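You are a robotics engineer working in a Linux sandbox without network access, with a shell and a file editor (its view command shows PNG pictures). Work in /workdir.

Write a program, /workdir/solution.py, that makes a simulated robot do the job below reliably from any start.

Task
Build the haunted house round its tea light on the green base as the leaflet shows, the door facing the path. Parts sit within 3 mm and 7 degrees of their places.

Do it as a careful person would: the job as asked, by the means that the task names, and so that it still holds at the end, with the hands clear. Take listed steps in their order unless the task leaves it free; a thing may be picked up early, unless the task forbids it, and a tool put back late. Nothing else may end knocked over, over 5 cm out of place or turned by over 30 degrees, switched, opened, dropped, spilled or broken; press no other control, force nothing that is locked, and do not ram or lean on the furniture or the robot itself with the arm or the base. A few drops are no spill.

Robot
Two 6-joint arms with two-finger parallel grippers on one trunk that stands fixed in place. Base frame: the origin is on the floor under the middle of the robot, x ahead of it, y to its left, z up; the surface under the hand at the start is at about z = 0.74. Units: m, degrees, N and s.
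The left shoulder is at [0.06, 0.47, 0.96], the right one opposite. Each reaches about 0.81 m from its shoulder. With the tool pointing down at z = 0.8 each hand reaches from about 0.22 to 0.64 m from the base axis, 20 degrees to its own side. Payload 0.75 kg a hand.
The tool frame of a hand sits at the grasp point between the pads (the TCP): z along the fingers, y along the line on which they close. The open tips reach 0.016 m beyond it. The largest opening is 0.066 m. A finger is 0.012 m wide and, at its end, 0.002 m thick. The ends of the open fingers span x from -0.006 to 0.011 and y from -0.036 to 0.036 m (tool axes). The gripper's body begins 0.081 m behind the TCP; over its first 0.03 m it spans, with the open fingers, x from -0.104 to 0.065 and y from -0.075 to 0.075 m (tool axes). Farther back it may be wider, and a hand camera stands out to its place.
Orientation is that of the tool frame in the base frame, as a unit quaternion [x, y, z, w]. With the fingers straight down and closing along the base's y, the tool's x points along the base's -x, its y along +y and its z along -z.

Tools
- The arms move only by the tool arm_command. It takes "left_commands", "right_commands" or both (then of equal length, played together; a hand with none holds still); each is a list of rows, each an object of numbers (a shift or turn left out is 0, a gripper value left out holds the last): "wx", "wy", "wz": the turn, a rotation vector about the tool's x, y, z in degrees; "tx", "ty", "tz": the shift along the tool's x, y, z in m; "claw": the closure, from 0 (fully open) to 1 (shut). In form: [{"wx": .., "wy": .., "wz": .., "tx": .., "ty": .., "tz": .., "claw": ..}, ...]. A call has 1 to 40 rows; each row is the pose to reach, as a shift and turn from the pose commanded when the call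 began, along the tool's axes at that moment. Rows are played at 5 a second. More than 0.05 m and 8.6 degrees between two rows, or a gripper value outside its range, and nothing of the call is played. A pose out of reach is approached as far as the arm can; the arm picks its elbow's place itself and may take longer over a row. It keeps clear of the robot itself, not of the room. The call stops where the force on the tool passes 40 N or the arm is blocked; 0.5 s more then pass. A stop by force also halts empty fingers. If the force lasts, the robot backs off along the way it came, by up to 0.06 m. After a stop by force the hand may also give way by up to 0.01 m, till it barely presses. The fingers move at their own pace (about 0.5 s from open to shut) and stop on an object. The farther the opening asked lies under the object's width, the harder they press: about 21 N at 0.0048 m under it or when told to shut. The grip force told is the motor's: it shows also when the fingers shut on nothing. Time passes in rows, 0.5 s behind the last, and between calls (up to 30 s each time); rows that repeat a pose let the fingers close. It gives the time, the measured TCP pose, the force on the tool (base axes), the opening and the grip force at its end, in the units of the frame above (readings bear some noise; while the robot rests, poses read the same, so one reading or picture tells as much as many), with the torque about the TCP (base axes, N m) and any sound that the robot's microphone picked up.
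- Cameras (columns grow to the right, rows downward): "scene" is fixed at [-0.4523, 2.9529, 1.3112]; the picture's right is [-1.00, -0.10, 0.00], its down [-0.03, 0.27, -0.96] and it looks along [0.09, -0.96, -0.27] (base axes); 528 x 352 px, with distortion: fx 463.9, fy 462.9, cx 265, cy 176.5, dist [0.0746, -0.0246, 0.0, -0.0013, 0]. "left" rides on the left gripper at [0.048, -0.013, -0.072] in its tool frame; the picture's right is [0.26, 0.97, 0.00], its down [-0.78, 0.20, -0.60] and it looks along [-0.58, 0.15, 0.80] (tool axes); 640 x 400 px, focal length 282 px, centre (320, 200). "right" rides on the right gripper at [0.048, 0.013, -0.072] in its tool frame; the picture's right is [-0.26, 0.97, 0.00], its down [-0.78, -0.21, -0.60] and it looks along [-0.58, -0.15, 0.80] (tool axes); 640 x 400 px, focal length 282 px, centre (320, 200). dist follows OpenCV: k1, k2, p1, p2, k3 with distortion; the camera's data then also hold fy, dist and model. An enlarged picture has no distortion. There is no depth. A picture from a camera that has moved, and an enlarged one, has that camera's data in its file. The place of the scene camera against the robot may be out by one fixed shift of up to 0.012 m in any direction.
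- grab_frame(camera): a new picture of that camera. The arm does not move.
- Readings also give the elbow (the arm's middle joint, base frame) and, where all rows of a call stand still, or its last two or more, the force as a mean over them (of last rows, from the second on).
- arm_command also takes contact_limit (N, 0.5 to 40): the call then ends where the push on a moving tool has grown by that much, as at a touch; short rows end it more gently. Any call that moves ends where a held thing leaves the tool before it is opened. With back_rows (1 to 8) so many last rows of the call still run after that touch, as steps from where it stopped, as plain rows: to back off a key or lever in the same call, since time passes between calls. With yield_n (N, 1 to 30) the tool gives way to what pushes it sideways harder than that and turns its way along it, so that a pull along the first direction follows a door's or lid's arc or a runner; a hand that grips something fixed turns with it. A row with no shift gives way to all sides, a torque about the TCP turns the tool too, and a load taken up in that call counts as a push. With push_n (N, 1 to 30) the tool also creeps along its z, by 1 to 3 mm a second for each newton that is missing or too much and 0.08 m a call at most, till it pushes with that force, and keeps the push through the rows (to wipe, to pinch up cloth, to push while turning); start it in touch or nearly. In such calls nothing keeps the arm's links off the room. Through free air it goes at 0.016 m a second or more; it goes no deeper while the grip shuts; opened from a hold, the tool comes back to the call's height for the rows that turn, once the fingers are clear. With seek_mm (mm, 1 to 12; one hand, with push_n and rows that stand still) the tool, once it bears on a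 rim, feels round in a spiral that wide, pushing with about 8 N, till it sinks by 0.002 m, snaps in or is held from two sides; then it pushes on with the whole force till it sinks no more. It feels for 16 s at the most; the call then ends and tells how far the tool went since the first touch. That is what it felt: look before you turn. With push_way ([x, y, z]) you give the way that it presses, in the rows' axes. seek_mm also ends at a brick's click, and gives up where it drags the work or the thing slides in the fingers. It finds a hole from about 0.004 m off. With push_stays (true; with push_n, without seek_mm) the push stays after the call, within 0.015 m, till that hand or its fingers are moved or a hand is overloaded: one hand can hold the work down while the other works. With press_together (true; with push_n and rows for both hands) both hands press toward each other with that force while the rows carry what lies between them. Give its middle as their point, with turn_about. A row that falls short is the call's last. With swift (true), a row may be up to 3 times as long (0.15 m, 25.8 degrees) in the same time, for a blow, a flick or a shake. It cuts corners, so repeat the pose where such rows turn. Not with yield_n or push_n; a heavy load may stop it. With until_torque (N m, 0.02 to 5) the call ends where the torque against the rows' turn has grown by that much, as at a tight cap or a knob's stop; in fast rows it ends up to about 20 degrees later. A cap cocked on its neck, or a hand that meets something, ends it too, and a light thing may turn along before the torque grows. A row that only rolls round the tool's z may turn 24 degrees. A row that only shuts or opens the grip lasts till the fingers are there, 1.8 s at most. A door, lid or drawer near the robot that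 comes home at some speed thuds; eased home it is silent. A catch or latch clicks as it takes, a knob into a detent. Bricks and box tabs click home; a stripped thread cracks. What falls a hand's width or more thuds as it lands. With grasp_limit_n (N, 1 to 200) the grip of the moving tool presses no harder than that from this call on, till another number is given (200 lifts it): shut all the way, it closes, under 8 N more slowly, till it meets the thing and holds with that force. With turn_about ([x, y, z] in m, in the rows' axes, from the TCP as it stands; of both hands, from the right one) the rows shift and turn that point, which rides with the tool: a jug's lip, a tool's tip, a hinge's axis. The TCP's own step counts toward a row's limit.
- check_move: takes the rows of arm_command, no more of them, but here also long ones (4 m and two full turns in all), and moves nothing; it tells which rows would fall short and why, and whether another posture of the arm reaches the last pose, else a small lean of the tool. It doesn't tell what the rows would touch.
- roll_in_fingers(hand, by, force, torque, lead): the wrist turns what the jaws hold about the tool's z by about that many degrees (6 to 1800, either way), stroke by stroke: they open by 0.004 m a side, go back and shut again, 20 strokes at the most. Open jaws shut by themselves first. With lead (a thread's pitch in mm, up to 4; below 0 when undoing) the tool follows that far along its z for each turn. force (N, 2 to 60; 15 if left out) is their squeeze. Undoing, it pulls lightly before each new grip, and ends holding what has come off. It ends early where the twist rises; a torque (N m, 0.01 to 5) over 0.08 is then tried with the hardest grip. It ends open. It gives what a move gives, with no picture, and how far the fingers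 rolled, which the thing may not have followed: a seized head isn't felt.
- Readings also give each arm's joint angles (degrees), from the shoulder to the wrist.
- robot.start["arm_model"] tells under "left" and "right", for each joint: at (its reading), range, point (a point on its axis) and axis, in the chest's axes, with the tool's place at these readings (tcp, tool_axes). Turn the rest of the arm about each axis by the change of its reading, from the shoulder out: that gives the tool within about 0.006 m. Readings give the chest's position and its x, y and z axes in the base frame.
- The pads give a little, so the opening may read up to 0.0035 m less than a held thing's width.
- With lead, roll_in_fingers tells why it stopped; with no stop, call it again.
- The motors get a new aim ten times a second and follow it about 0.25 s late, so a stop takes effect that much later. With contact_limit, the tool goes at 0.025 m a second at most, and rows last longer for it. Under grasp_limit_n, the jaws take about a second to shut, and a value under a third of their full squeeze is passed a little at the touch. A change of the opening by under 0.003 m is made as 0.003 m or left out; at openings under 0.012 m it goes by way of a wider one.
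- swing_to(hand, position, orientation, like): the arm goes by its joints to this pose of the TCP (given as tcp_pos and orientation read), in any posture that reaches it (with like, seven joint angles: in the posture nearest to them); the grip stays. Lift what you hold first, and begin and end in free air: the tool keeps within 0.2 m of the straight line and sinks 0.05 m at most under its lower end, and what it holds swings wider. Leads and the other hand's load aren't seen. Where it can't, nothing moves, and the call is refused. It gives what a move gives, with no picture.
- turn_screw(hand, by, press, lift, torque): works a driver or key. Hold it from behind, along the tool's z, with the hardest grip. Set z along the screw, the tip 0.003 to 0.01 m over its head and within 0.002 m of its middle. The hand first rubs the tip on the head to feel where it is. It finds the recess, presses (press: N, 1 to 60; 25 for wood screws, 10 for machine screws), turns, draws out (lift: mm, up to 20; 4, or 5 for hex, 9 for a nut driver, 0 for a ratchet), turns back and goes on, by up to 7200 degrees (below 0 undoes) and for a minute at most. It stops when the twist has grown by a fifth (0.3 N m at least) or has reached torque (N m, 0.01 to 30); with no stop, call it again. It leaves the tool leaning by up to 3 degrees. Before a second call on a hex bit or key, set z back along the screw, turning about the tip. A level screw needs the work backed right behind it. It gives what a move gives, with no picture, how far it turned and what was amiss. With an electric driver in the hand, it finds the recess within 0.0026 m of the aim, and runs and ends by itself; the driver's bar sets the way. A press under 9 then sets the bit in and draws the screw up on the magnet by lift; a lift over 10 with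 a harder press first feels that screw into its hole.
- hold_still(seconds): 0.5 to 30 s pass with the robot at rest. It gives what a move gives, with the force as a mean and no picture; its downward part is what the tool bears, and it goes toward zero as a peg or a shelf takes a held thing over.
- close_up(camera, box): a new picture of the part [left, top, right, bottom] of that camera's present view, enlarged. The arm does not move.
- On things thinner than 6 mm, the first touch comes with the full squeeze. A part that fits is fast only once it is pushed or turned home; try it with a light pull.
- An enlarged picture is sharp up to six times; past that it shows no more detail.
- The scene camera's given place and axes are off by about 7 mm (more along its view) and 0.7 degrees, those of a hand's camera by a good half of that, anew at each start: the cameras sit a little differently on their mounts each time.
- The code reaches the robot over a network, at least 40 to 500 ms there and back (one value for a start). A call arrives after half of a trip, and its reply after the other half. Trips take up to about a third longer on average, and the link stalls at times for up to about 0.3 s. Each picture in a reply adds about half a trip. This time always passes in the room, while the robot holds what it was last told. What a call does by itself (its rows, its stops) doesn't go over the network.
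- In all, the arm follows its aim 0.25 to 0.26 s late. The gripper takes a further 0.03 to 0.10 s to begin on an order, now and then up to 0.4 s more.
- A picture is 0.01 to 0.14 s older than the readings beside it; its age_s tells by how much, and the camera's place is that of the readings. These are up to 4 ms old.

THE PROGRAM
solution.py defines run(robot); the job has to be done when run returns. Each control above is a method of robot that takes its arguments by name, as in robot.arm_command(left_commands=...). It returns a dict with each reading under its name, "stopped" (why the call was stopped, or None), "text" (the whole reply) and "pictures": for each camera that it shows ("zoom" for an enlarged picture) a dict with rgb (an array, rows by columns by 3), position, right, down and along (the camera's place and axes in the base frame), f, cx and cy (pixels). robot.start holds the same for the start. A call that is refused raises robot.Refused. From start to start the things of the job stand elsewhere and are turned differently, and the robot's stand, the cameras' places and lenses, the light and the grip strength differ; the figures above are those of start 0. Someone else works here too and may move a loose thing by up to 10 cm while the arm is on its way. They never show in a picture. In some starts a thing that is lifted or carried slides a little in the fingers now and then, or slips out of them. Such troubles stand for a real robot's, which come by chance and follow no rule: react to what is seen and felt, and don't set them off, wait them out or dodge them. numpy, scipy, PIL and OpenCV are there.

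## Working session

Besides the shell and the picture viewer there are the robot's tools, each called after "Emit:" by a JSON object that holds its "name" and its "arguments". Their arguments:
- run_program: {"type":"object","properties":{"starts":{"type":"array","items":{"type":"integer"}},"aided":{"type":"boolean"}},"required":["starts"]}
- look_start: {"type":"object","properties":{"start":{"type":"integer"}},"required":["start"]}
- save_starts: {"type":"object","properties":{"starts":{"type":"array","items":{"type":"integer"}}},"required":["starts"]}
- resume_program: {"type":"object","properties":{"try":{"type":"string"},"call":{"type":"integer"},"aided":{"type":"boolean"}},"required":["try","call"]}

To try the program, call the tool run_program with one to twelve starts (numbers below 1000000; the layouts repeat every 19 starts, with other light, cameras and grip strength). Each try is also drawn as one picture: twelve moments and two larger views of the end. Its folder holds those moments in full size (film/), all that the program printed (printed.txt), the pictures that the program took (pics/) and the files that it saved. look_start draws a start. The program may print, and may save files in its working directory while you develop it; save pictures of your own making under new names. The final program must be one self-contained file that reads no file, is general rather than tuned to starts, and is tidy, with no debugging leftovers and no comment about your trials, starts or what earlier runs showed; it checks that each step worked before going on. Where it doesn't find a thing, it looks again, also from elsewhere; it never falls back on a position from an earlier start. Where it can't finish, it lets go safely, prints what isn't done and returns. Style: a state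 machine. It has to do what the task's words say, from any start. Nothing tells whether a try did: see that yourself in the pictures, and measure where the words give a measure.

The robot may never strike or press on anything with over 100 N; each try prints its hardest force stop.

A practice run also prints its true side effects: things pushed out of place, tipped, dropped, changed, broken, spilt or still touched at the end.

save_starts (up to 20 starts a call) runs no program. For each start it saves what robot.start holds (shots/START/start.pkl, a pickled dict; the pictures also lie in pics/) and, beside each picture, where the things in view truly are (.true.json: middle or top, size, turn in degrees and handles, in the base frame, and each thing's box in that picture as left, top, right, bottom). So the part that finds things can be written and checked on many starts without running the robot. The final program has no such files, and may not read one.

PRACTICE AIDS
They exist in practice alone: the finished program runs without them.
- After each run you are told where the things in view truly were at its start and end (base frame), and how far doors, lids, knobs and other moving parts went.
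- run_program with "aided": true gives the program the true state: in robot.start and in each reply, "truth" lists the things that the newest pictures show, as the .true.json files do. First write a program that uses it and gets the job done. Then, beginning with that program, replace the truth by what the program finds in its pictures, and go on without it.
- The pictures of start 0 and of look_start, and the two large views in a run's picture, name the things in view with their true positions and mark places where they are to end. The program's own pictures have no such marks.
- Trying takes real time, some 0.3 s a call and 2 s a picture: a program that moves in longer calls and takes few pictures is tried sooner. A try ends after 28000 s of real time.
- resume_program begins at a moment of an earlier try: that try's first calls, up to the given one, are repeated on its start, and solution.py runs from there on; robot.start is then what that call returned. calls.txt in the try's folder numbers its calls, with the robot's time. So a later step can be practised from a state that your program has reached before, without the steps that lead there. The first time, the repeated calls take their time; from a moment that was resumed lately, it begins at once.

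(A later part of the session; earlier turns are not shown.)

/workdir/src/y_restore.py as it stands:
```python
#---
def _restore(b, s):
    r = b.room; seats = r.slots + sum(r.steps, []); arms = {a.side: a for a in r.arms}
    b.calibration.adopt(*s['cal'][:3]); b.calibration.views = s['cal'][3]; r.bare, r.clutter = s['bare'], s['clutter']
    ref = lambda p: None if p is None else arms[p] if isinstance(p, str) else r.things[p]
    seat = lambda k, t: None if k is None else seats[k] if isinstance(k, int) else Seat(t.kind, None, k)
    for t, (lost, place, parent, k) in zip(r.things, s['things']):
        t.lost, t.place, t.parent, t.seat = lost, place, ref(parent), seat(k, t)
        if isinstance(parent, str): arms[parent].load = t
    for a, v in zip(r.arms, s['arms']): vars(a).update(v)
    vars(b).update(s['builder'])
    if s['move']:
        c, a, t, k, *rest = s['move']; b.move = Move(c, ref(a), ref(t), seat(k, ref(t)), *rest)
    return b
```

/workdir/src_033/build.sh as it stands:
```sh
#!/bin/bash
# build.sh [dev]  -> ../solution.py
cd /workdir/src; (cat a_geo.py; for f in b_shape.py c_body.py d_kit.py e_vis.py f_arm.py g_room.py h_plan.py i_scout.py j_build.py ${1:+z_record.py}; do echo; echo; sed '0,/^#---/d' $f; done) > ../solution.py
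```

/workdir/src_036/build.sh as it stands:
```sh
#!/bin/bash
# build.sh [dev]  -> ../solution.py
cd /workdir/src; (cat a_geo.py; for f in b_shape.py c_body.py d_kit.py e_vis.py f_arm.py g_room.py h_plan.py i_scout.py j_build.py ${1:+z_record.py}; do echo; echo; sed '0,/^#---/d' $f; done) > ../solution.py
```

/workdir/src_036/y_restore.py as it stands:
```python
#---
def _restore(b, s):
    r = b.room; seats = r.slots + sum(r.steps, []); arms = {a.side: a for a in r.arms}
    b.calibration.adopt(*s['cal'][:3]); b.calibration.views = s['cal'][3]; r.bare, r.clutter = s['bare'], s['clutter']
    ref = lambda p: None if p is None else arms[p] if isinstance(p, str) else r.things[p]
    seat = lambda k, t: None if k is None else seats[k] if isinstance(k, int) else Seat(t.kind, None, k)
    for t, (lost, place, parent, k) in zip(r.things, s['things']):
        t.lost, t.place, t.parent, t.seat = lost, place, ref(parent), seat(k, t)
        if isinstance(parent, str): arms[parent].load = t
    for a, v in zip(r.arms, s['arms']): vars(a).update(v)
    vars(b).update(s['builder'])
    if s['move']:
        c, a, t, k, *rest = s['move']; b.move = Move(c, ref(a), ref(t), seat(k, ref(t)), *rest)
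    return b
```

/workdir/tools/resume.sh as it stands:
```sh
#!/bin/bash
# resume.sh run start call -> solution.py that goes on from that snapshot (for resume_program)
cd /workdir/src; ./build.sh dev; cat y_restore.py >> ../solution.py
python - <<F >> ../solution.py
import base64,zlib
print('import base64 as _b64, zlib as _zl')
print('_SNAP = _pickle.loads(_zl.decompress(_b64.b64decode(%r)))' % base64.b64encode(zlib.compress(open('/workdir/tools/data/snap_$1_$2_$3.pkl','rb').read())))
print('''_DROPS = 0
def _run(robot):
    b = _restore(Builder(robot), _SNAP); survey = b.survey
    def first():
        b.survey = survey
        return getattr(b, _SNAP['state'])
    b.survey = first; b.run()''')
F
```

Emit:
{"name": "resume_program", "arguments": {"try": "runs/036_start175", "call": 849}}

```text
start 175: the program ran to its end; ended at 1702 s after 9 calls; force stops 0; side effects: none; picture: runs/037_start175/film.png
truly, at the start (base frame, m): graveyard base middle [0.53, 0.162, 0.749], turned -5.0 degrees; battery tea light middle [0.345, 0.138, 0.758], turned -157.0 degrees; window wall middle [0.494, 0.328, 0.776], turned -98.0 degrees; window wall middle [0.462, 0.333, 0.776], turned -98.0 degrees; window wall middle [0.43, 0.338, 0.776], turned -98.0 degrees; door wall middle [0.399, 0.343, 0.776], turned -98.0 degrees; grooved corner post middle [0.479, -0.036, 0.782], turned -65.0 degrees; grooved corner post middle [0.498, -0.076, 0.782], turned -65.0 degrees; grooved corner post middle [0.517, -0.116, 0.782], turned -65.0 degrees; grooved corner post middle [0.535, -0.156, 0.782], turned -65.0 degrees; upper storey middle [0.641, 0.451, 0.768], turned 108.0 degrees; slate roof middle [0.333, 0.444, 0.758], turned 9.0 degrees; chimney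 middle [0.401, -0.219, 0.747], turned 102.0 degrees; chimney middle [0.63, 0.054, 0.756], turned 72.0 degrees; roof bat middle [0.472, -0.157, 0.775], turned -65.0 degrees; gravestone middle [0.379, -0.095, 0.766], turned -65.0 degrees
truly, at the end (base frame, m): graveyard base middle [0.388, 0.099, 0.749], turned -93.0 degrees; battery tea light middle [0.409, 0.097, 0.772], turned 87.0 degrees; window wall middle [0.406, 0.062, 0.786], turned -3.0 degrees; door wall middle [0.372, 0.1, 0.786], turned -93.0 degrees; grooved corner post middle [0.374, 0.136, 0.782], turned -93.0 degrees; grooved corner post middle [0.446, 0.132, 0.782], turned -93.0 degrees; grooved corner post middle [0.37, 0.064, 0.782], turned -3.0 degrees; upper storey middle [0.407, 0.097, 0.842], turned 87.0 degrees; slate roof middle [0.407, 0.097, 0.882], turned 87.0 degrees; chimney middle [0.405, 0.072, 0.906], turned -93.0 degrees; chimney middle [0.408, 0.124, 0.906], turned 87.0 degrees; roof bat middle [0.406, 0.097, 0.921], turned -94.0 degrees; gravestone middle [0.406, -0.021, 0.744], turned -125.0 degrees; dead tree middle [0.342, 0.169, 0.778], turned -93.0 degrees; earring box middle [0.387, -0.375, 0.748], turned -84.0 degrees; wall holder middle [0.447, 0.335, 0.747], turned -98.0 degrees
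Not done: gravestone.
```

```bash
cd /workdir/runs/037_start175; cat trace.txt | cut -c1-200; cat printed.txt; tail -12 calls.txt
```

```text
   0 == search t=1679 cpu=3
   0    try_seats gravestone False
   2    cand gravestone [388 -11 740] l0 s0.73 w1.6 t0.83 | [458 80 767] l90 s0.77 w1.2 t0.00 | [343 -86 740] l0 s0.51 w-0.4 t0.96
   4       match l0 s0.35 n104 w-2.0 t0.49
   4       match l90 s0.41 n126 w-1.6 t0.48
   4       match l90 s0.42 n124 w-1.4 t0.48
   4       match l90 s0.84 n128 w3.3 t0.40
   4       match l90 s0.83 n129 w3.2 t0.41
   4    confirm gravestone True [382.6 -7.8 744.0] -125 l90
   4 == choose t=1685 cpu=8
   4 == inspect t=1685 cpu=8
   7    fit base: s0.95 n560 d[0.1 -0.3 -0.9][0.1 0.1 -0.1]
   7    fit upper storey: s0.95 n237 d[-0.3 0.2 0.1][-0.1 -0.0 0.1]
   7    fit roof: s0.94 n271 d[0.7 -0.2 0.5][-0.0 0.1 -0.0]
   7    fit base: s0.95 n537 d[0.1 0.0 -0.7][0.1 0.1 -0.0]
   7    fit upper storey: s0.94 n242 d[0.4 -0.0 0.2][0.0 -0.0 -0.1]
   7    fit roof: s0.95 n267 d[-0.4 0.0 -0.0][0.1 0.0 0.0]
   7    fit chimney: s0.84 n142 d[0.2 0.4 -0.0][0.0 -1.1 -0.8]
   7    fit chimney: s0.87 n100 d[-0.5 -0.6 -0.2][-1.6 -0.0 -0.8]
   7    fit tree: s0.82 n205 d[-0.6 -1.1 0.2][-1.4 0.2 0.7]
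   7    fit bat: s0.84 n162 d[-0.4 -1.1 -0.4][-1.8 0.4 -0.4]
   7    gauge 11 11 11 11 11 11
   7 == choose t=1689 cpu=10
   7 == choose t=1689 cpu=11
   7 == give_up t=1689 cpu=15
   7 == park t=1689 cpu=15
   9 == report t=1702 cpu=15
Not done: gravestone.
847 1676.0 s arm_command
848 1677.8 s arm_command
849 1679.1 s arm_command
850 1679.4 s grab_frame
851 1679.7 s grab_frame
852 1684.8 s arm_command
853 1684.9 s close_up
854 1687.2 s close_up
855 1689.3 s arm_command
856 1689.5 s close_up
857 1698.2 s arm_command
858 1701.7 s arm_command
```

```bash
cd /workdir; sed -n 1,300p src/h_plan.py
```

```text
from g_room import *
#---
# ---------------------------------------------------------------- planning

SAFE = 0.022                                    # the least gap on a free way
EXCHANGE = 1.0                                  # the cost of passing a part from hand to hand
RISES = np.array([[0], [0.02], [0.06]])         # heights at which a way in from above is checked


def strain(merit):
    """The cost of a merit, which is 1 at best and 0 at the limit of what can be done."""
    return np.where(merit > 0, (1 - np.minimum(merit, 1)) ** 2, np.inf)


def stretch(arm, tools, rises=RISES):
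    """The cost for an arm of taking these tool frames and of rising from them."""
    merit = np.min([ease(arm.chain.joints(raised(tools, rise[0]))) for rise in rises], 0)
    return strain(merit) + 0.1 * (lean_of(tools @ frame(DOWN)) / (45 * DEG)) ** 2


class Move:
    """A way to bring a thing to a seat, or without one to the other hand; the thing's frame is
    to be turned by `turn` first."""

    def __init__(self, cost=np.inf, arm=None, thing=None, seat=None, turn=None, grip=None, width=0.0, slack=0.0):
        self.cost, self.arm, self.thing, self.seat = cost, arm, thing, seat
        self.turn, self.grip, self.width, self.opening = turn, grip, width, min(width + slack, WIDEST)

    @property
    def pick(self):
        return self.thing.pose @ self.turn @ self.grip

    def like(self, other):
        apart = untwist(inv(self.pick) @ other.pick)
        return self.arm is other.arm and norm(apart[:3]) < 8 * MM and norm(apart[3:]) < 25 * DEG

    def __bool__(self):
        return bool(self.cost < np.inf)

    def __lt__(self, other):
        return self.cost < other.cost


class Planner:
    LOOSE, TIGHT = 11 * MM, 5 * MM              # how much wider than a thing the fingers open

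    def __init__(self, room):
        self.room = room
        self.chance = np.random.default_rng(0)
        self.shunned = []                       # picks that have failed: arm, thing and tool frame

    def shun(self, move):
        self.shunned.append((move.arm, move.thing, move.pick))

    def aversion(self, thing, tools):
        """What it costs each arm to take the thing by these tool frames as it has tried in vain."""
        costs = np.zeros((2, *tools.shape[:-2]))
        for arm, other, pick in self.shunned:
            alike = (tools[..., :3, :3] * pick[:3, :3]).sum((-1, -2)) > 1 + 2 * np.cos(15 * DEG)
            costs[self.room.arms.index(arm)] += 0.25 * alike * (other is thing)
        return costs

    # ---- grips

    def tightness(self, tools, openings, bodies, held=None, wanted=True, rises=RISES):
        """The cost of the open hand's nearness to these bodies; the held one it may just miss."""
        cost = np.full(tools.shape[:-2], np.inf)
        for opening in np.unique(openings):
            some = np.broadcast_to((openings == opening) & wanted, cost.shape)
            if some.any():
                balls = hand_balls(min(opening, WIDEST))
                distinct, which = np.unique(tools[some].round(5), axis=0, return_inverse=True)
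                points = apply(np.r_[drawn(distinct, rises[:2, 0]), raised(drawn(distinct, 0.02), rises[2:] - 0.02)], balls[:, :3])
                merit = self.room.gaps(points, balls[:, 3], bodies, True, 6 * MM) / (6 * MM)
                if held:
                    merit = np.minimum(merit, self.room.gaps(points, balls[:, 3], [held], False, 1.5 * MM) / (1.5 * MM))
                cost[some] = strain(merit.min(0))[which.ravel()]
        return cost

    def picks(self, thing, slack, without=()):
        """A thing's like turns, the grips for each, as deep as there is room for the fingertips, and what
        they cost each arm. A square thing that stands free may be taken askew: the pads square it up."""
        kind, bodies = thing.kind, self.room.solids([thing, *without])
        skews = np.radians([0, -22, 22, 45] if len(kind.turns) == 4 and thing.upright and not thing.parent else [0])
        turns = (frame(rz(skews))[:, None] @ kind.turns).reshape(-1, 4, 4)
        tools, openings = thing.pose @ turns[:, None] @ kind.grips, np.minimum(kind.widths + slack, WIDEST)
        costs = np.array([stretch(arm, tools) for arm in self.room.arms]) + kind.costs + self.aversion(thing, tools)
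        costs += 1.8 * np.abs(skews).repeat(len(kind.turns))[:, None]
        some, lifts = costs.min(0) < np.inf, np.arange(0, 8.6, 0.85) * MM
        options = drawn(tools[some], lifts)
        tips = apply(options, fingertips(np.broadcast_to(openings, some.shape)[some]))
        lift = (self.room.gaps(tips, np.zeros(4), bodies, True, 2 * MM).T - 0.01 * lifts).argmax(1)
        tools[some] = options[lift, np.arange(len(lift))]
        costs[:, some] += strain(1 - lifts[lift] / (10 * MM))
        costs += self.tightness(tools, openings, bodies, thing, some)
        return thing, slack, turns, inv(thing.pose @ turns)[:, None] @ tools, costs + 0.4 * (slack < self.LOOSE)

    def liftings(self, thing):
        """Yields the moves that merely pick a thing up, the easiest first."""
        for _, slack, turns, grips, costs in (self.picks(thing, slack) for slack in (self.LOOSE, self.TIGHT)):
            for a, k, g in zip(*np.unravel_index(np.argsort(costs, None)[:(costs < np.inf).sum()], costs.shape)):
                yield Move(costs[a, k, g], self.room.arms[a], thing, None, turns[k], grips[k, g], thing.kind.widths[g], slack)

    def seating(self, thing, seat, slack):
        """What it costs each arm to set a thing into this seat by each grip."""
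        kind, bodies = seat.kind, self.room.solids([thing])
        tools = above(seat.pose @ kind.grips, TABLE + 2 * MM)
        costs = np.array([stretch(arm, tools, np.r_[RISES, [[seat.entry + 0.04]]]) for arm in self.room.arms])
        return costs + self.tightness(tools, kind.widths + slack, bodies, Thing(kind, seat.pose), costs.min(0) < np.inf)

    def best_move(self, picks, seat):
        """The best way to fill the seat by one of these picks."""
        kind, best = seat.kind, Move()
        for thing, slack, turns, grips, costs in picks:
            if costs.min() < best.cost:
                costs = costs + self.seating(thing, seat, slack)[:, None]
                a, k, g = np.unravel_index(costs.argmin(), costs.shape)
                move = Move(costs[a, k, g], self.room.arms[a], thing, seat, turns[k], grips[k, g], kind.widths[g], slack)
                best = min(best, move)
        return best

    def direct_moves(self, seats, things=None):
        """The best move for each of these seats."""
        moves = [Move()] * len(seats)
        for slack in (self.LOOSE, self.TIGHT):
            for kind in dict.fromkeys(seat.kind for seat, move in zip(seats, moves) if move.cost > 0.7):
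                picks = [self.picks(thing, slack) for thing in things or self.room.spare(kind)]
                moves = [min(move, self.best_move(picks, seat)) if seat.kind is kind else move
                         for seat, move in zip(seats, moves)]
        return moves

    def hardest_move(self, seats):
        """The direct move for that one of the seats which is hardest to fill."""
        return max(filter(None, self.direct_moves(seats)), default=Move())

    def next_move(self, seats):
        """The move that fills one of these seats; a part that has fallen over comes first."""
        for thing in sorted(self.room.parts_for(seats), key=lambda thing: thing.upright):
            fitting = [seat for seat in seats if seat.kind is thing.kind]
            move = self.hardest_move(seats) if thing.upright else min(self.direct_moves(fitting, [thing]))
            if move.cost > 2 * EXCHANGE:
                move = min(move, self.relay(thing, fitting))
            if move:
                break
        return move

    def clearings(self, thing, kept_free=()):
        """Points of bare table that have room for a thing, well away from these others."""
        room, cells, found = self.room, self.room.cells, []
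        free = np.minimum(room.leeway(room.solids([thing])), room.distances(kept_free) - 0.02).ravel() - thing.shape.radius
        for side in SIDES:
            awkward = np.abs(norm(cells[:, :2] - SHOULDER[side][:2]) - 0.42)
            score = 4 * np.minimum(free, 0.04) - np.maximum(awkward, 0.05) - 0.15 * norm(cells - thing.pose[:3, 3])
            score[free < 0.01] = -np.inf
            for _ in range(2):
                if score.max() > -np.inf:
                    found.append(cells[score.argmax()])
                    score[norm(cells - found[-1]) < 0.08] = -np.inf
        return found

    def move_aside(self, thing, kept_free):
        """The move that sets a thing down, as it stands or lies, out of the way of these others."""
        rests = frame(rz(np.radians([0, -30, 30]))) @ grounded(thing.shape, thing.pose[:3, :3])
        seats = [Seat(thing.kind, None, shift(at) @ rest) for at in self.clearings(thing, kept_free) for rest in rests]
        return min(self.direct_moves(seats, [thing]), default=Move())

    def freeing_move(self, seats):
        """Any move that picks up a part for these seats, or else one that takes away what keeps the hands from it."""
        room = self.room
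        loose = [thing for thing in room.things if thing in room.spare(thing.kind) and thing.kind not in (LEAFLET, *PLATES)]
        for thing in room.parts_for(seats):
            near = [other for other in loose if norm((other.pose - thing.pose)[:3, 3]) < 0.15]
            moves = (self.move_aside(other, [thing, room.base]) for other in near
                     if self.picks(thing, self.TIGHT, [other])[-1].min() < np.inf)
            move = next(self.liftings(thing), None) or min(moves, default=None)
            if move:
                return move
        return Move()

    def over_clearing(self, arm):
        """A posture in which the hand points down over open table, with room for its load however that hangs."""
        spots = raised(shift(np.array(self.clearings(arm.load) or [arm.pose[:3, 3]])), 2 * arm.load.shape.radius + 0.03)
        tools = spots[:, None] @ frame(rz(np.radians(np.arange(0, 360, 30))) @ DOWN)
        postures = arm.chain.joints(tools)
        costs = stretch(arm, tools, [[0], [-2 * arm.load.shape.radius]]) + 0.1 * np.abs(postures - arm.q).max(-1)
        if costs.min() == np.inf:
            raise Trouble('no open table is in reach')
        return postures[np.unravel_index(costs.argmin(), costs.shape)]

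    def stops(self, thing):
        """Seats for setting a held part down: in its holder, or on the table, if need be as it is held."""
        room, kind = self.room, thing.kind
        rests = kind.rests + [grounded(kind.shape, thing.pose[:3, :3])]
        return [slot for slot in room.empty(room.slots) if slot.kind is kind] + [
            Seat(kind, None, frame(rz(yaw), at) @ rest)
            for at in self.clearings(thing) for rest in rests for yaw in np.radians(np.arange(0, 360, 45))]

    def onward(self, arm, seats):
        """The best way to bring what the arm holds to one of these seats."""
        thing, best = arm.load, Move()
        grips = inv(thing.place @ thing.kind.turns)
        for seat, slack in itertools.product(seats, (self.LOOSE, self.TIGHT)):
            balls = hand_balls(min(arm.opening + slack, WIDEST))
            tools = raised(seat.pose @ grips, np.r_[RISES, [[seat.entry + 0.04]]])
            gaps = self.room.gaps(apply(tools, balls[:, :3]), balls[:, 3], self.room.solids([thing]))
            costs = strain(ease(arm.chain.joints(tools)).min(0) + 0.05) + strain(gaps.min(0) / (6 * MM) + 0.4)
            costs += 0.3 * (np.arange(len(grips)) > 0) + 0.4 * (slack < self.LOOSE)
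            k = costs.argmin()
            best = min(best, Move(costs[k], arm, thing, seat, thing.kind.turns[k], grips[k], arm.opening, slack))
        return best

    # ---- from hand to hand

    def meeting(self, kind, grip, width):
        """What each grip on a thing costs while another hand holds it by this one; either hand
        must be able to draw back till it is free."""
        aloft = shift(2 * UP)
        thing, fingers, palm = Thing(kind, aloft @ inv(grip)), finger_shape(width + self.TIGHT), arm_shape(-0.3 * UP)
        tools = thing.pose @ kind.turns[:, None] @ kind.grips
        hand = [Body(fingers, aloft, 2 * MM), Body(palm, aloft, 15 * MM)]
        costs = 0.15 * (1 + tools[..., 2, 2]) + self.tightness(tools, kind.widths + self.LOOSE, hand, thing, rises=RISES[:1])
        for theirs, mine in ((aloft, backed(tools)), (backed(aloft), tools)):
            hand = [Body(shape, theirs, Arm.berth + SAFE) for shape in (finger_shape(WIDEST), palm)]
            costs += self.tightness(mine, WIDEST, hand, None, costs < np.inf, RISES[:1])
        return costs

    def prospects(self, thing, seats):
        """What it costs each arm from each grip on to get the thing into one of the seats, if need
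        be by passing it on once."""
        kind = thing.kind
        direct = np.min([self.seating(thing, seat, self.LOOSE) for seat in seats], 0)
        costs = direct.copy()
        for a, own in enumerate(direct + kind.costs):
            for g in np.argsort(own)[:24:4]:
                passed = own[g] + 2 * EXCHANGE + self.meeting(kind, kind.grips[g], kind.widths[g]).min(0)
                costs[1 - a] = np.minimum(costs[1 - a], passed)
        return costs + kind.costs

    def offerings(self, arm, thing):
        """Postures between the arms in which this one may hold a thing out, and their costs."""
        x, y, z, tilt, bearing, roll = grid((0.3, 0.39, 0.48), np.arange(-0.2, 0.21, 0.1), (0.13, 0.19, 0.26),
                                            *map(np.radians, ((20, 45, 70, 95), (-50, -25, 0, 25, 50), range(0, 360, 30)))).T
        bearing += np.arctan2(y - SHOULDER[arm.side][1], x - SHOULDER[arm.side][0])
        tools = frame(rz(bearing) @ ry(np.pi - tilt) @ rz(roll), np.c_[x, y, TABLE + z])
        postures = arm.chain.joints(tools)
        costs = strain(np.minimum(ease(postures), ease(arm.chain.joints(backed(tools)))) - 0.2) + 2 * z
        some = self.chance.permutation(np.flatnonzero(costs < np.inf))[:2500]
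        balls = np.r_[hand_balls(WIDEST)[:18], [(0, 0, 0, 1.5 * thing.shape.radius)]]
        some = some[self.room.gaps(*arm.chain.body(postures[some], balls), self.room.solids([thing])) > SAFE]
        return postures[some], costs[some]

    def exchange(self, giver, thing, grip, width, prospects, offerings):
        """The best move by which the other arm takes over a thing that is held by this grip."""
        room, kind, taker = self.room, thing.kind, self.room.other(giver)
        costs = prospects[room.arms.index(taker)] + self.meeting(kind, grip, width) + EXCHANGE
        turns, grips = np.unravel_index(np.argsort(costs, None)[:40], costs.shape)
        postures, efforts = offerings
        tools = giver.chain.tool(postures)[:, None] @ inv(grip) @ kind.turns[turns] @ kind.grips[grips]
        reaches = taker.chain.joints(np.array([tools, backed(tools)]))
        costs = costs[turns, grips] + efforts[:, None] + strain(ease(reaches).min(0) - 0.2)
        costs += self.aversion(thing, tools)[room.arms.index(taker)]
        for p, n in zip(*np.unravel_index(np.argsort(costs, None)[:600:3], costs.shape)):
            points, radii = taker.chain.body(reaches[:, p, n], hand_balls(WIDEST)[:18])
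            if costs[p, n] < np.inf and room.gaps(points, radii, room.solids([thing])).min() > SAFE + 0.01:
                other = Body(giver.shape_at(postures[p]), giver.chain.tool(postures[p]), 0)
                if (room.gaps(points, radii, [other]) > [0.012, giver.berth + SAFE]).all():
                    g = grips[n]
                    move = Move(costs[p, n], taker, thing, None, kind.turns[turns[n]], kind.grips[g], kind.widths[g], self.LOOSE)
                    move.offer = postures[p]
                    return move
        return Move()

    def relay(self, thing, seats):
        """The best pick of a thing from which it can reach one of the seats by way of the other hand."""
        best, tried, prospects = Move(), [], self.prospects(thing, seats)
        offerings = {arm: self.offerings(arm, thing) for arm in self.room.arms}
        for move in self.liftings(thing):
            if len(tried) < 12 and move.cost + 1.5 * EXCHANGE < best.cost and not any(move.like(other) for other in tried):
                tried.append(move)
                move.cost += self.exchange(move.arm, thing, move.grip, move.width, prospects, offerings[move.arm]).cost
                best = min(best, move)
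        return best

    def handing_over(self, arm, seats):
        """The best move by which the other arm takes over what this one holds, for one of these seats."""
        thing = arm.load
        return self.exchange(arm, thing, inv(thing.place), arm.opening, self.prospects(thing, seats), self.offerings(arm, thing))

    # ---- the building site

    def building_costs(self, sites):
        """About how hard it would be to finish the house with the base at each of these sites."""
        room, total = self.room, np.zeros(len(sites))
        house, frames = [room.base], {BASE: np.eye(4)}
        for step in room.steps:
            taken, built = [thing for thing in room.things if thing.kind in frames], list(house)
            for seat in step:
                frames[seat.kind] = frames[seat.support.kind] @ seat.spot
                house.append(Thing(seat.kind, room.base.pose @ frames[seat.kind]))
            picks = {kind: [self.picks(thing, self.LOOSE, taken)[-1].min(1) for thing in room.spare(kind)]
```

```bash
cd /workdir; sed -n 300,560p src/h_plan.py; ls runs/037_start175/pics
```

```text
            picks = {kind: [self.picks(thing, self.LOOSE, taken)[-1].min(1) for thing in room.spare(kind)]
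                     for kind in {seat.kind for seat in step}}
            for seat in room.empty(step):
                kind, place = seat.kind, frames[seat.support.kind] @ seat.spot
                part = Thing(kind, room.base.pose @ place)
                costs = np.array(picks[kind]) + self.tightness(part.pose @ kind.grips, kind.widths + self.LOOSE, built, part)
                best = np.full((len(costs), len(sites)), 3.0)
                for a, arm in enumerate(room.arms):
                    some = costs[:, a].min(0) < 2
                    reach = stretch(arm, sites[:, None] @ (place @ kind.grips[some]), RISES[::2])
                    best = np.minimum(best, (costs[:, a][:, None, some] + reach).min(-1, initial=3))
                total += (best ** 1.5).mean(0)
        return total

    def slides(self):
        """Ways to slide the base, the most promising first: the effort, its poses, and what lies in the way."""
        room, here = self.room, self.room.base.pose
        now = np.r_[here[:2, 3], yaw_of(here)]
        goals = grid(np.arange(0.28, 0.58, 0.02), np.arange(-0.1, 0.2, 0.02), now[2] + np.radians(np.arange(-120, 121, 15)))
        ways = np.linspace(now, np.r_[[now], goals], 12, axis=1)
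        ways = frame(rz(ways[..., 2]), ways * [1, 1, 0] + TABLE * UP)
        corners = level(rect(186, 146), 0) * MM
        rim = np.concatenate([np.linspace(a, b, 14, False) for a, b in zip(corners, np.roll(corners, 1, 0))])

        def gaps(chart):
            gap = room.read(chart, apply(ways, rim)).min(-1)
            return gap[:, -1], gap.min(1) >= np.minimum(0.014, gap[:, 0] - 2 * MM)

        others = [thing for thing in room.solids([room.base]) if thing.parent is None]
        loose = [thing for thing in others if len(thing.kind.grips)]
        gap, free = gaps(room.leeway([thing for thing in others if thing not in loose]))
        ways, gap = ways[free], gap[free]
        blocked = np.array([~gaps(room.distances([thing]))[1] for thing in loose]).reshape(len(loose), len(ways))
        moved = untwist(inv(ways[:, 0]) @ ways[:, -1])
        effort = 2 * norm(moved[:, :3]) + 0.12 * norm(moved[:, 3:])
        effort += 0.3 * (effort > MM) + 0.3 * blocked.sum(0) + 0.3 * strain(gap / 0.035 + 0.01)
        effort += strain(room.read(room.leeway([]), ways[:, -1, :3, 3]) / 0.2 + 0.01)
        cost = effort + self.building_costs(ways[:, -1])
        while cost.min() < np.inf:
            k = cost.argmin()
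            yield effort[k], ways[k], [thing for thing, row in zip(loose, blocked) if row[k]]
            apart = untwist(inv(ways[k, -1]) @ ways[:, -1])
            cost[(norm(apart[:, :3]) < 0.035) & (norm(apart[:, 3:]) < 20 * DEG)] = np.inf

    def slide_move(self, way):
        """The best hold on the base for sliding it through these poses."""
        room, tools = self.room, way[[0, 4, 8, -1], None] @ BASE.grips
        costs = np.array([stretch(arm, tools).max(0) for arm in room.arms]) + BASE.costs
        costs += self.aversion(room.base, tools[0])
        house = [thing for thing in room.stack(room.base) if thing is not room.base]
        for bodies, some in ((room.solids([room.base, *house]), tools), (house, tools[:1])):
            costs += self.tightness(some, BASE.widths + self.TIGHT, bodies, None, costs.min(0) < np.inf).max(0)
        a, g = np.unravel_index(costs.argmin(), costs.shape)
        move = Move(costs[a, g], room.arms[a], room.base, Seat(BASE, None, way[-1]), np.eye(4), BASE.grips[g],
                    BASE.widths[g], self.TIGHT)
        move.way = way
        return move

    def rehearse(self, way, blockers):
        """The moves that clear this way and slide the base along it, and the cost of all from there on."""
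        room, moves, cost = self.room, [], 0.0
        with room.supposing():
            for thing in blockers + [room.base] * (not np.allclose(way[0], way[-1])):
                moves.append(self.slide_move(way) if thing is room.base else
                             self.move_aside(thing, [Thing(BASE, pose) for pose in way]))
                if moves[-1]:
                    thing.settle(moves[-1].seat)
            while all(moves) and room.steps_left():
                seats = room.steps_left()[0]
                move = self.hardest_move(seats)
                cost += min(move.cost, 3) ** 1.5
                (move.thing if move else room.spare(seats[0].kind)[0]).settle(move.seat if move else seats[0])
        return moves, cost + sum(move.cost for move in moves)

    def arrangement(self):
        """The moves that bring the base to the best site for building."""
        best, rehearsed = (np.inf, []), 0
        for effort, way, blockers in itertools.islice(self.slides(), 60):
            moves, cost = self.rehearse(way, blockers)
            best = min(best, (effort + cost, moves), key=lambda pair: pair[0])
            rehearsed += cost < np.inf
            if rehearsed >= np.clip(best[0] - 1.5, 1, 6):
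                break
        return best[1]

    # ---- ways

    def way_up(self, arm, posture, gap=SAFE, least=0.0):
        """Postures straight up from this one, at least that far, till the arm is that clear."""
        heights = np.arange(0, 0.2, 0.01)
        postures = arm.chain.joints(raised(arm.chain.tool(posture), heights))
        postures = postures[:max(np.cumprod(ease(postures) > min(ease(posture), 0) - 0.15).sum(), 1)]
        clearance = self.room.clearance(arm, postures)
        enough = (clearance >= gap) & (heights[:len(postures)] >= least)
        return postures[:1 + (enough.argmax() if enough.any() else (clearance + 0.02 * heights[:len(postures)]).argmax())]

    def is_free(self, arm, corners, needed):
        """Whether the arm stays that clear on its way through these postures."""
        dense = np.concatenate([np.linspace(a, b, int(np.abs(b - a).max() / (2 * DEG)) + 2)
                                for a, b in zip(corners, corners[1:])])
        return all(self.room.clearance(arm, some).min() >= needed for some in (dense[::5], dense))

    def outlets(self, arm, posture, needed):
        """The posture, and those over it or nearer to the shoulder that are freely reached from it."""
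        tool = arm.chain.tool(posture)
        inward = unit((SHOULDER[arm.side] - tool[:3, 3]) * [1, 1, 0])
        shifted = arm.chain.joints(shift(grid((0.03, 0.07, 0.13), (0, 0.05, 0.12)) @ [UP, inward]) @ tool)
        lifted = posture + np.outer([-8, -16, -24], [0, DEG, 0, 0, 0, 0])
        return [posture] + [q for q in np.r_[shifted, lifted]
                            if ease(q) > min(ease(posture), 0.1) - 0.1 and self.is_free(arm, [posture, q], needed)]

    def route(self, arm, start, goal):
        """The postures through which a free way leads from start to goal, if there is one."""
        needed = min(SAFE, self.room.clearance(arm, np.array([start, goal])).min()) - 4 * MM
        if self.is_free(arm, [start, goal], needed):
            return [goal]
        routes = [[a, b] for a in self.outlets(arm, start, needed) for b in self.outlets(arm, goal, needed)]
        for k in self.chance.integers(len(routes), size=120):
            via = np.mean(routes[k], 0) + np.radians(self.chance.normal([0, -15, 10, 0, 0, 0], [20, 15, 25, 30, 25, 30]))
            routes += [[routes[k][0], via, routes[k][1]]] * bool(ease(via) > 0.1)
        routes.sort(key=lambda vias: norm(np.diff([start, *vias, goal], axis=0) * [2, 2, 1.5, 1, 1, 0.5]).sum())
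        return next((vias + [goal] for vias in routes if self.is_free(arm, vias, needed)), None)

    def low_route(self, arm, start, goal):
        """A route on which a part that slips from the hand falls as little as can be, and onto open table."""
        room, held, step = self.room, arm.load, 0.022
        first, last = apply(arm.chain.tool(np.array([start, goal])) @ held.place, held.shape.middle[None])[:, 0]
        count = int(max(norm(last - first) / step, np.abs(goal - start).max() / (10 * DEG))) + 2
        line = arm.chain.tool(np.linspace(start, goal, count))
        line[:, :3, 3] += np.linspace(first, last, count) * [1, 1, 0] - apply(line @ held.place, held.shape.middle[None])[:, 0]
        levels = np.arange(TABLE + 0.03, max(first[2], last[2], TABLE + 0.1) + 0.06, step) / step
        nodes = np.r_[[(0, 0, first[2] / step), (count - 1, 0, last[2] / step)], grid(range(count), range(-6, 7), levels)]
        tools = shift(step * nodes[:, 1:] @ [unit(np.cross(UP, last - first)), UP]) @ line[nodes[:, 0].astype(int)]
        postures = arm.chain.joints(tools)
        needed = min(SAFE, room.clearance(arm, postures[:2]).min()) - 4 * MM
        free = ease(postures) > min(*ease(postures[:2]), 0.15) - 0.05
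        free[free] = room.clearance(arm, postures[free]) > needed
        nodes, postures, corners = nodes[free], postures[free], apply(tools[free] @ held.place, held.shape.corners)
        at = corners.mean(1)
        harm = (corners[..., 2].min(1) - TABLE + 0.01) * (5 - 4 * np.minimum(room.read(room.leeway([]), at) / 0.12, 1)
                                                          + 1.5 * (room.read(room.distances(room.solids([held])), at) < 0.03))
        a, b = cKDTree(nodes).query_pairs(1.8, output_type='ndarray').T
        length = norm(at[a] - at[b]) + 0.1 * np.abs(postures[a] - postures[b]).max(1) ** 2 + MM
        _, towards = dijkstra(csr_matrix((length * (harm[a] + harm[b]), (a, b)), (len(nodes),) * 2), False, 1, True)
        path = [0]
        while towards[path[-1]] >= 0:
            path.append(towards[path[-1]])
        route = postures[path]
        route[1:-1] = (route[:-2] + route[1:-1] + route[2:]) / 3
        return path[-1] == 1 and self.is_free(arm, route, needed - 8 * MM) and list(route[1:])

    def way(self, arm, goal):
        """The legs, each with its pace, up out of a tight place, over to the goal and down into it."""
        up, down = self.way_up(arm, arm.q), self.way_up(arm, goal)[::-1]
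        other = [self.room.other(arm)]
        near, far = (self.room.gaps(*arm.chain.body(q, arm.balls()), other, False).min() for q in (up[:1], np.r_[up, down]))
        if far > min(near, 0.01) - 4 * MM:
            route = arm.load and self.low_route(arm, up[-1], down[0]) or self.route(arm, up[-1], down[0])
            return route and [(up[1:], 0.015), (route, 0.022 if arm.load else 0.04), (down[1:], 0.015)]
        return None

    def follow(self, arm, way):
        if not way:
            raise Trouble(f'the {arm.side} arm finds no free way')
        for postures, pace in way:
            if len(postures):
                arm.travel(postures, pace)

    def rise(self, arm, least=0.0):
        self.follow(arm, [(self.way_up(arm, arm.q, SAFE, least)[1:], 0.015)])

    def withdraw(self, arm):
        """Takes the open hand up and away; from under a thing it first draws back along its fingers."""
        balls = hand_balls(arm.opening)
        points = apply(raised(arm.pose, np.arange(1, 12) * 5 * MM), balls[:, :3])
        if lean_of(arm.pose @ frame(DOWN)) > 45 * DEG and self.room.gaps(points, balls[:, 3], self.room.solids(), False).min() < 0:
            arm.glide(backed(arm.pose, 0.04))
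        self.rise(arm, 0.02)

    def go(self, arm, goal):
        """Takes the arm to a posture; if it must, the other arm makes room first."""
        if np.abs(goal - arm.q).max() > 0.5 * DEG:
            way, other = self.way(arm, goal), self.room.other(arm)
            if not way:
                self.follow(other, self.way(other, aside(other)))
            self.follow(arm, way or self.way(arm, goal))

    # ---- lookouts

    def lookout(self, arm, points, distances, without=(), worker=None, used=()):
        """How well these points can be seen at best, and the posture for it. It shuns the eye
        points `used` and the other arm's postures `worker`, the last of which may block the view
        and is best not seen edge-on, as by that hand's own camera."""
        room, other, middle = self.room, self.room.other(arm), points.mean(0)
        postures = np.r_[[arm.q], arm.chain.lookouts(middle, distances, (25, 38, 52, 68))]
        effort = 0.1 * np.abs(postures - arm.q).max(1) + 0.1 * (np.arange(len(postures)) > 0)
        tried = np.unique(np.r_[np.argsort(effort)[:80], self.chance.permutation(len(postures))[:240]])
        clear = room.clearance(arm, postures[tried]) > np.where(tried > 0, SAFE + 0.01, SAFE - 0.01)
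        blocker = other.shape, other.pose
        if worker is not None:
            theirs, their_radii = other.chain.body(worker, hand_balls(WIDEST)[:20])
            mine, my_radii = arm.chain.body(postures[tried], hand_balls(WIDEST)[[0, 5, 10, 12, 15, 16, 17, 20, 21]])
            apart = cdist(mine.reshape(-1, 3), theirs.reshape(-1, 3)) - np.tile(their_radii, len(worker))
            clear &= (apart.min(1).reshape(len(tried), -1) - my_radii).min(1) > 0.11
            blocker = other.shape_at(worker[-1]), other.chain.tool(worker[-1])
        best = -np.inf, None
        for k in sorted(tried[clear], key=lambda k: effort[k]):
            view = arm.view(postures[k])
            bonus = -effort[k] - 2 * max(norm(view.eye - middle) - distances[1], 0)
            bonus -= sum(max(1 - norm(view.eye - eye) / 0.18, 0) for eye in used)
            if worker is not None:
                bonus -= 0.7 * max(0.5 - abs(unit(view.eye - middle) @ blocker[1][:3, 1]), 0)
            if 1 + bonus > best[0]:
                view = view.among(room.solids(without))
                view.blockers.append(blocker)
                best = max(best, (view.sees(points).mean() + bonus, postures[k]), key=lambda pair: pair[0])
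        return best

    def watch(self, move, used=()):
        """Takes the idle arm out of the other's way, to where it sees the seat."""
        arm, idle = move.arm, self.room.other(move.arm)
        if not move.seat:
            return self.go(idle, aside(idle))
        ends = arm.chain.joints(raised(np.array([move.pick, move.seat.pose @ move.grip]), np.array([[0.1], [0.02]])))
        worker = np.r_[np.linspace(*ends[0], 6), ends[1]]
        points = Thing(move.thing.kind, raised(move.seat.pose, move.seat.entry)).points(24)
        points[::2] += 0.03 * UP
        _, posture = self.lookout(idle, points, (0.3, 0.38, 0.46), [move.thing], worker, used)
        return self.go(idle, aside(idle) if posture is None else posture)

    def hover(self, move):
        """The posture over a pick from which the hand's own camera sees the thing best."""
        arm, points = move.arm, move.thing.points()
        starts = arm.chain.joints(move.pick @ shift(np.outer([0, -0.025, -0.05], UP)))
        postures = [self.way_up(arm, q, least=0.02)[-1] for k, q in enumerate(starts) if k == 0 or ease(q) > 0]
        return max(postures, key=lambda q: round(arm.view(q).sees(points).mean(), 1))


def overviews(arm):
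    """Postures high over the table's near edge from which an arm sees its half of the table."""
    eyes = np.array([(0.16, 0.4, 0.42), (0.32, 0.5, 0.42), (0.42, 0.42, 0.39), (0.26, 0.2, 0.36), (0.18, 0.12, 0.42)])
    aims = np.array([(0.42, 0.36, 0), (0.32, 0.43, 0), (0.5, 0.08, 0), (0.68, 0.1, 0.05), (0.42, 0.04, 0)])
    return arm.chain.looking(*(points * [1, OUTWARD[arm.side], 1] + TABLE * UP for points in (eyes, aims)))


def aside(arm):
    """A posture in which an arm is out of the other's way."""
    return overviews(arm)[0]
907_left.json
907_left.png
908_right.json
908_right.png
910_zoom.json
910_zoom.png
911_zoom.json
911_zoom.png
913_zoom.json
913_zoom.png
```

```bash
cd /workdir; python - <<'E'
from PIL import Image
ims=[Image.open(f'runs/037_start175/pics/{n}.png').convert('RGB').rotate(180) for n in ('910_zoom','911_zoom')]
W=sum(i.width for i in ims); S=Image.new('RGB',(W,max(i.height for i in ims))); x=0
for i in ims: S.paste(i,(x,0)); x+=i.width
import os
if os.path.exists('pics/a.png'): os.remove('pics/a.png')
S.save('pics/a.png')
E
cat /tmp/s1.log | tail -3
```

```text
Setback: dropped
saved 607 search
replay done 607
```

View /workdir/pics/a.png

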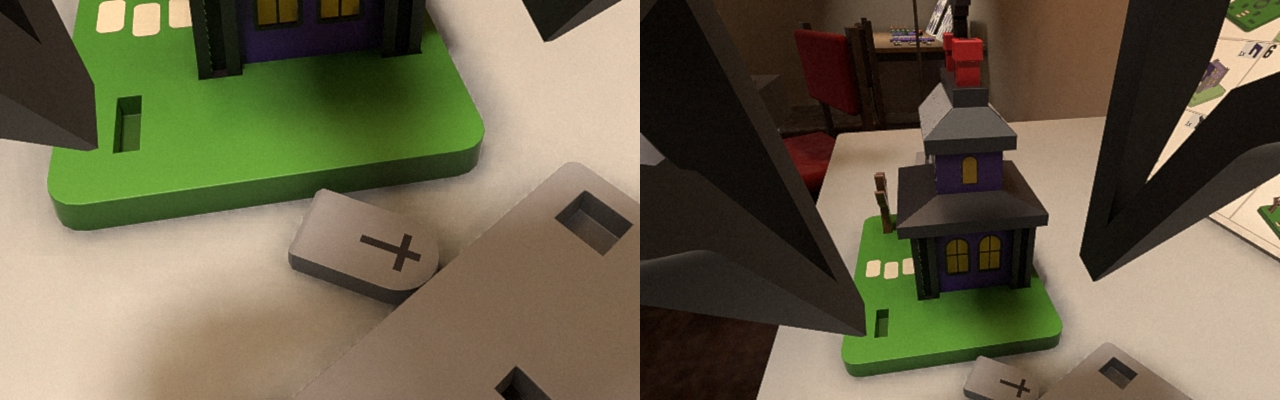

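```bash
cd /workdir/tools; ./resume.sh 36 177 607; ls data | grep snap_36
```

```text
snap_36_167_865.pkl
snap_36_175_849.pkl
snap_36_177_607.pkl
```

Emit:
{"name": "resume_program", "arguments": {"try": "runs/036_start177", "call": 607}}

```text
start 177: the program ran to its end; ended at 1710 s after 211 calls; force stops 0; side effects: none; picture: runs/038_start177/film.png
truly, at the start (base frame, m): graveyard base middle [0.397, 0.055, 0.749], turned 106.0 degrees; battery tea light middle [0.288, 0.225, 0.758], turned -159.0 degrees; window wall middle [0.486, 0.264, 0.776], turned -92.0 degrees; window wall middle [0.454, 0.265, 0.776], turned -92.0 degrees; window wall middle [0.422, 0.266, 0.776], turned -92.0 degrees; door wall middle [0.39, 0.267, 0.776], turned -92.0 degrees; grooved corner post middle [0.436, -0.15, 0.782], turned -99.0 degrees; grooved corner post middle [0.43, -0.193, 0.782], turned -99.0 degrees; grooved corner post middle [0.423, -0.237, 0.782], turned -99.0 degrees; grooved corner post middle [0.416, -0.28, 0.782], turned -99.0 degrees; upper storey middle [0.637, 0.224, 0.768], turned -113.0 degrees; slate roof middle [0.508, 0.394, 0.758], turned 171.0 degrees; chimney middle [0.513, -0.368, 0.756], turned -125.0 degrees; roof bat middle [0.363, -0.246, 0.775], turned -99.0 degrees; gravestone middle [0.32, -0.143, 0.766], turned -99.0 degrees; dead tree middle [0.376, -0.161, 0.778], turned -99.0 degrees
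truly, at the end (base frame, m): graveyard base middle [0.376, 0.0, 0.749], turned 3.0 degrees; window wall middle [0.339, 0.018, 0.786], turned 93.0 degrees; door wall middle [0.377, -0.017, 0.786], turned 3.0 degrees; grooved corner post middle [0.413, -0.015, 0.782], turned 3.0 degrees; grooved corner post middle [0.341, -0.018, 0.782], turned 3.0 degrees; grooved corner post middle [0.338, 0.054, 0.782], turned 3.0 degrees; upper storey middle [0.376, 0.02, 0.842], turned -177.0 degrees; slate roof middle [0.376, 0.02, 0.882], turned 3.0 degrees; chimney middle [0.403, 0.021, 0.906], turned 3.0 degrees; gravestone middle [0.441, -0.047, 0.766], turned 3.0 degrees; dead tree middle [0.313, -0.054, 0.778], turned 3.0 degrees; earring box middle [0.337, -0.475, 0.748], turned -84.0 degrees; post holder middle [0.369, -0.207, 0.747], turned -99.0 degrees; candle tin middle [0.442, -0.475, 0.748], turned -100.0 degrees; wall holder middle [0.438, 0.266, 0.747], turned -92.0 degrees
Setback: the gravestone did not go in
Setback: the gravestone did not go in
Setback: the post holder has moved
The house is built.
```

```bash
cd /workdir/runs/038_start177; grep -vE "match|   fit |refit" trace.txt | cut -c1-330 | head -120
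```

```text
   0 == search t=1227 cpu=2
   0    try_seats gravestone False
   2    cand gravestone [475 -464 753] l90 s0.82 w2.0 t0.70 | [440 -74 740] l1 s0.49 w-0.8 t0.56 | [453 -117 744] l90 s0.39 w-2.1 t0.86
   6       tumble [453.6 -477.3 714.9] l41 s0.60 n182 w0.7 t0.69
   6    confirm gravestone False 
  10       tumble [435.2 -63.2 746.3] l89 s0.72 n112 w1.8 t0.22
  10    confirm gravestone False 
  11    confirm gravestone True [377.5 -119.2 766.7] 17 l90
  11 == choose t=1258 cpu=33
  11 == inspect t=1258 cpu=33
  15    gauge 11 11 11 11 11
  15 == choose t=1277 cpu=36
  15 == approach t=1277 cpu=38 gravestone right cost 6.46 tilt 50 w 44+11 at [377.5 -119.2 766.7] 17 to hand
  18 == grasp t=1291 cpu=41
  22    homed [0.63 2.33 0.47] in 0
  24    homed [-0.30 -0.47 0.45] in 2
  25 == carry t=1305 cpu=42 width 42.5
  25 == offer t=1305 cpu=43 gravestone left cost 5.34 tilt 90 w 26+11 at [378.4 -118.9 767.8] 59 to hand
  31 == take_over t=1320 cpu=44
  33    homed [0.16 0.48 -1.09] in 1
  37 == carry t=1334 cpu=44 width 25.2
  37 == offer t=1334 cpu=45 gravestone right cost 2.09 tilt 75 w 26+11 at [296.3 120.1 917.2] 14 to hand
  37    no way left [-34 14 114 -64 60 62] [-83 44 74 80 61 -85]
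  44 == take_over t=1356 cpu=47
  48    homed [0.14 0.30 0.57] in 3
  52 == carry t=1371 cpu=47 width 24.5
  55 == aim t=1390 cpu=49 width 24.5
  57 == insert t=1390 cpu=50
  69    lower e10 left 7.1 n11 [-0.7 -1.3 7.8]0.8 [-0.3 -0.1 3.9]0.3 [0.3 0.7 2.1]0.4 [0.1 0.6 0.8]1.4 [0.9 1.2 -1.1]0.6 [-0.6 0.2 -1.9]-0.5 [-0.4 0.0 -2.0]1.0 [2.3 0.9 -2.4]2.6 [2.6 0.9 -2.7]8.5 [2.4 0.6 -2.7]8.8 [2.6 1.3 -2.9]16.0
  70 SETBACK the gravestone did not go in
  70 == carry t=1410 cpu=50 width 24.5
  73 == aim t=1420 cpu=50 width 24.5
  75 == insert t=1420 cpu=51
  98    lower e10 left 8.6 n22 [-0.7 -1.9 6.2]1.0 [0.7 0.7 2.9]0.7 [0.9 1.1 3.0]0.1 [-2.5 -1.6 0.3]0.1 [-1.2 -0.9 0.5]-0.6 [-2.4 -0.4 -1.2]-0.1 [2.8 1.1 4.1]0.4 [0.7 -0.7 3.5]1.0 [-1.3 -1.4 2.0]-0.5 [1.3 -0.0 2.4]0.6 [0.7 0.1 2.1]0.1 [-0.1 0.3 1.5]-0.6 [-0.5 0.4 0.8]0.2 [0.2 1.0 0.3]1.3 [1.0 1.6 0.3]1.3 [0.8 0.5 0.6]0.3 [1.1 0.9
 100    feel the right tool went since the first touch: [-0.0059, 0.0084, -0.0011]
 102    slid s0.95 n78 d[0.9 -3.4 2.3][-3.9 -0.5 0.2]
 103 SETBACK the gravestone did not go in
 103 == carry t=1462 cpu=52 width 24.5
 103 == offer t=1462 cpu=53 gravestone left cost 4.16 tilt 147 w 8+11 at [444.8 -25.2 889.1] 3 to hand
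 103    no way right [41 39 60 21 72 124] [77 43 96 -138 65 -146]
 111 == take_over t=1495 cpu=54
 112    homed [0.37 0.12 0.80] in 0
 116 == carry t=1508 cpu=54 width 7.2
 116 == offer t=1508 cpu=55 gravestone right cost 1.74 tilt 84 w 26+11 at [336.4 126.2 931.1] 142 to hand
 116    no way left [-29 24 99 -59 78 -27] [-77 33 94 108 36 139]
 126 == take_over t=1547 cpu=56
 130    homed [0.13 0.17 -0.27] in 3
 134 == carry t=1562 cpu=56 width 24.5
 138 == aim t=1581 cpu=58 width 24.5
 140 == insert t=1581 cpu=58
 149    lower e10 left 8.5 n8 [-0.7 -0.3 5.7]1.1 [-0.6 -0.7 1.9]0.7 [-0.1 -0.4 1.9]1.3 [-0.2 -0.5 0.3]1.6 [0.0 0.4 -1.2]2.4 [-0.0 0.8 -1.4]4.0 [0.1 1.0 -1.3]5.6 [0.5 1.4 -1.5]10.5
 150 STOPPED stopped in row 2 (right hand): it sank and bears again, or is held from two sides; the commanded pose is now the measured one
 151    feel the right tool went since the first touch: [-0.0006, -0.0013, -0.0095] stopped in row 2 (right hand): it sank and bears again, or is held from two sides; the commanded pose is now the measured one
 153    homed [0.30 0.18 0.35] in 0
 153 == release t=1599 cpu=59
 156 == check t=1606 cpu=60
 158    gauge 11
 158 == choose t=1606 cpu=60
 158 == inspect t=1606 cpu=60
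 162    gauge 11 11 11 11 11 11
 162 == choose t=1613 cpu=62
 162 == approach t=1613 cpu=62 tree right cost 0.04 tilt 20 w 8+11 at [382.6 -160.0 744.5] -99 to [320.7 -51.0 744.4]
 165 SETBACK the post holder has moved
 165 == choose t=1625 cpu=63
 165 == inspect t=1625 cpu=63
 170    gauge 11 11 11 11 11 11
 170 == choose t=1635 cpu=67
 170 == approach t=1635 cpu=67 tree right cost 0.04 tilt 20 w 8+11 at [384.1 -159.5 744.6] -99 to [319.4 -52.2 744.2]
 173 == grasp t=1644 cpu=68
 177    homed [0.20 -0.28 -2.67] in 0
 179    homed [-0.49 -0.74 -0.88] in 2
 180 == carry t=1656 cpu=69 width 7.6
 183 == aim t=1668 cpu=69 width 7.6
 185 == insert t=1668 cpu=70
 198    lower e10 left 0.3 n12 [0.2 -0.8 7.7]0.4 [0.4 0.2 4.1]1.0 [0.7 0.6 1.8]0.7 [-0.1 -0.5 0.5]-0.9 [-0.1 -0.1 -0.2]0.7 [-0.2 -0.4 -0.7]0.6 [-0.2 -0.4 -1.0]0.5 [-0.3 -0.2 -1.6]1.6 [-0.2 0.2 -1.8]1.5 [-0.2 0.6 -2.5]2.5 [-0.2 0.6 -7.4]1.8 [-0.3 0.3 -9.7]2.3
 198 == release t=1684 cpu=70
 201 == check t=1690 cpu=70
 203    gauge 11
 203 == choose t=1690 cpu=71
 203 == inspect t=1690 cpu=71
 207    gauge 11 11 11 11 11 11 01
 209    gauge 11
 209 == park t=1702 cpu=74
 211 == report t=1710 cpu=74
```

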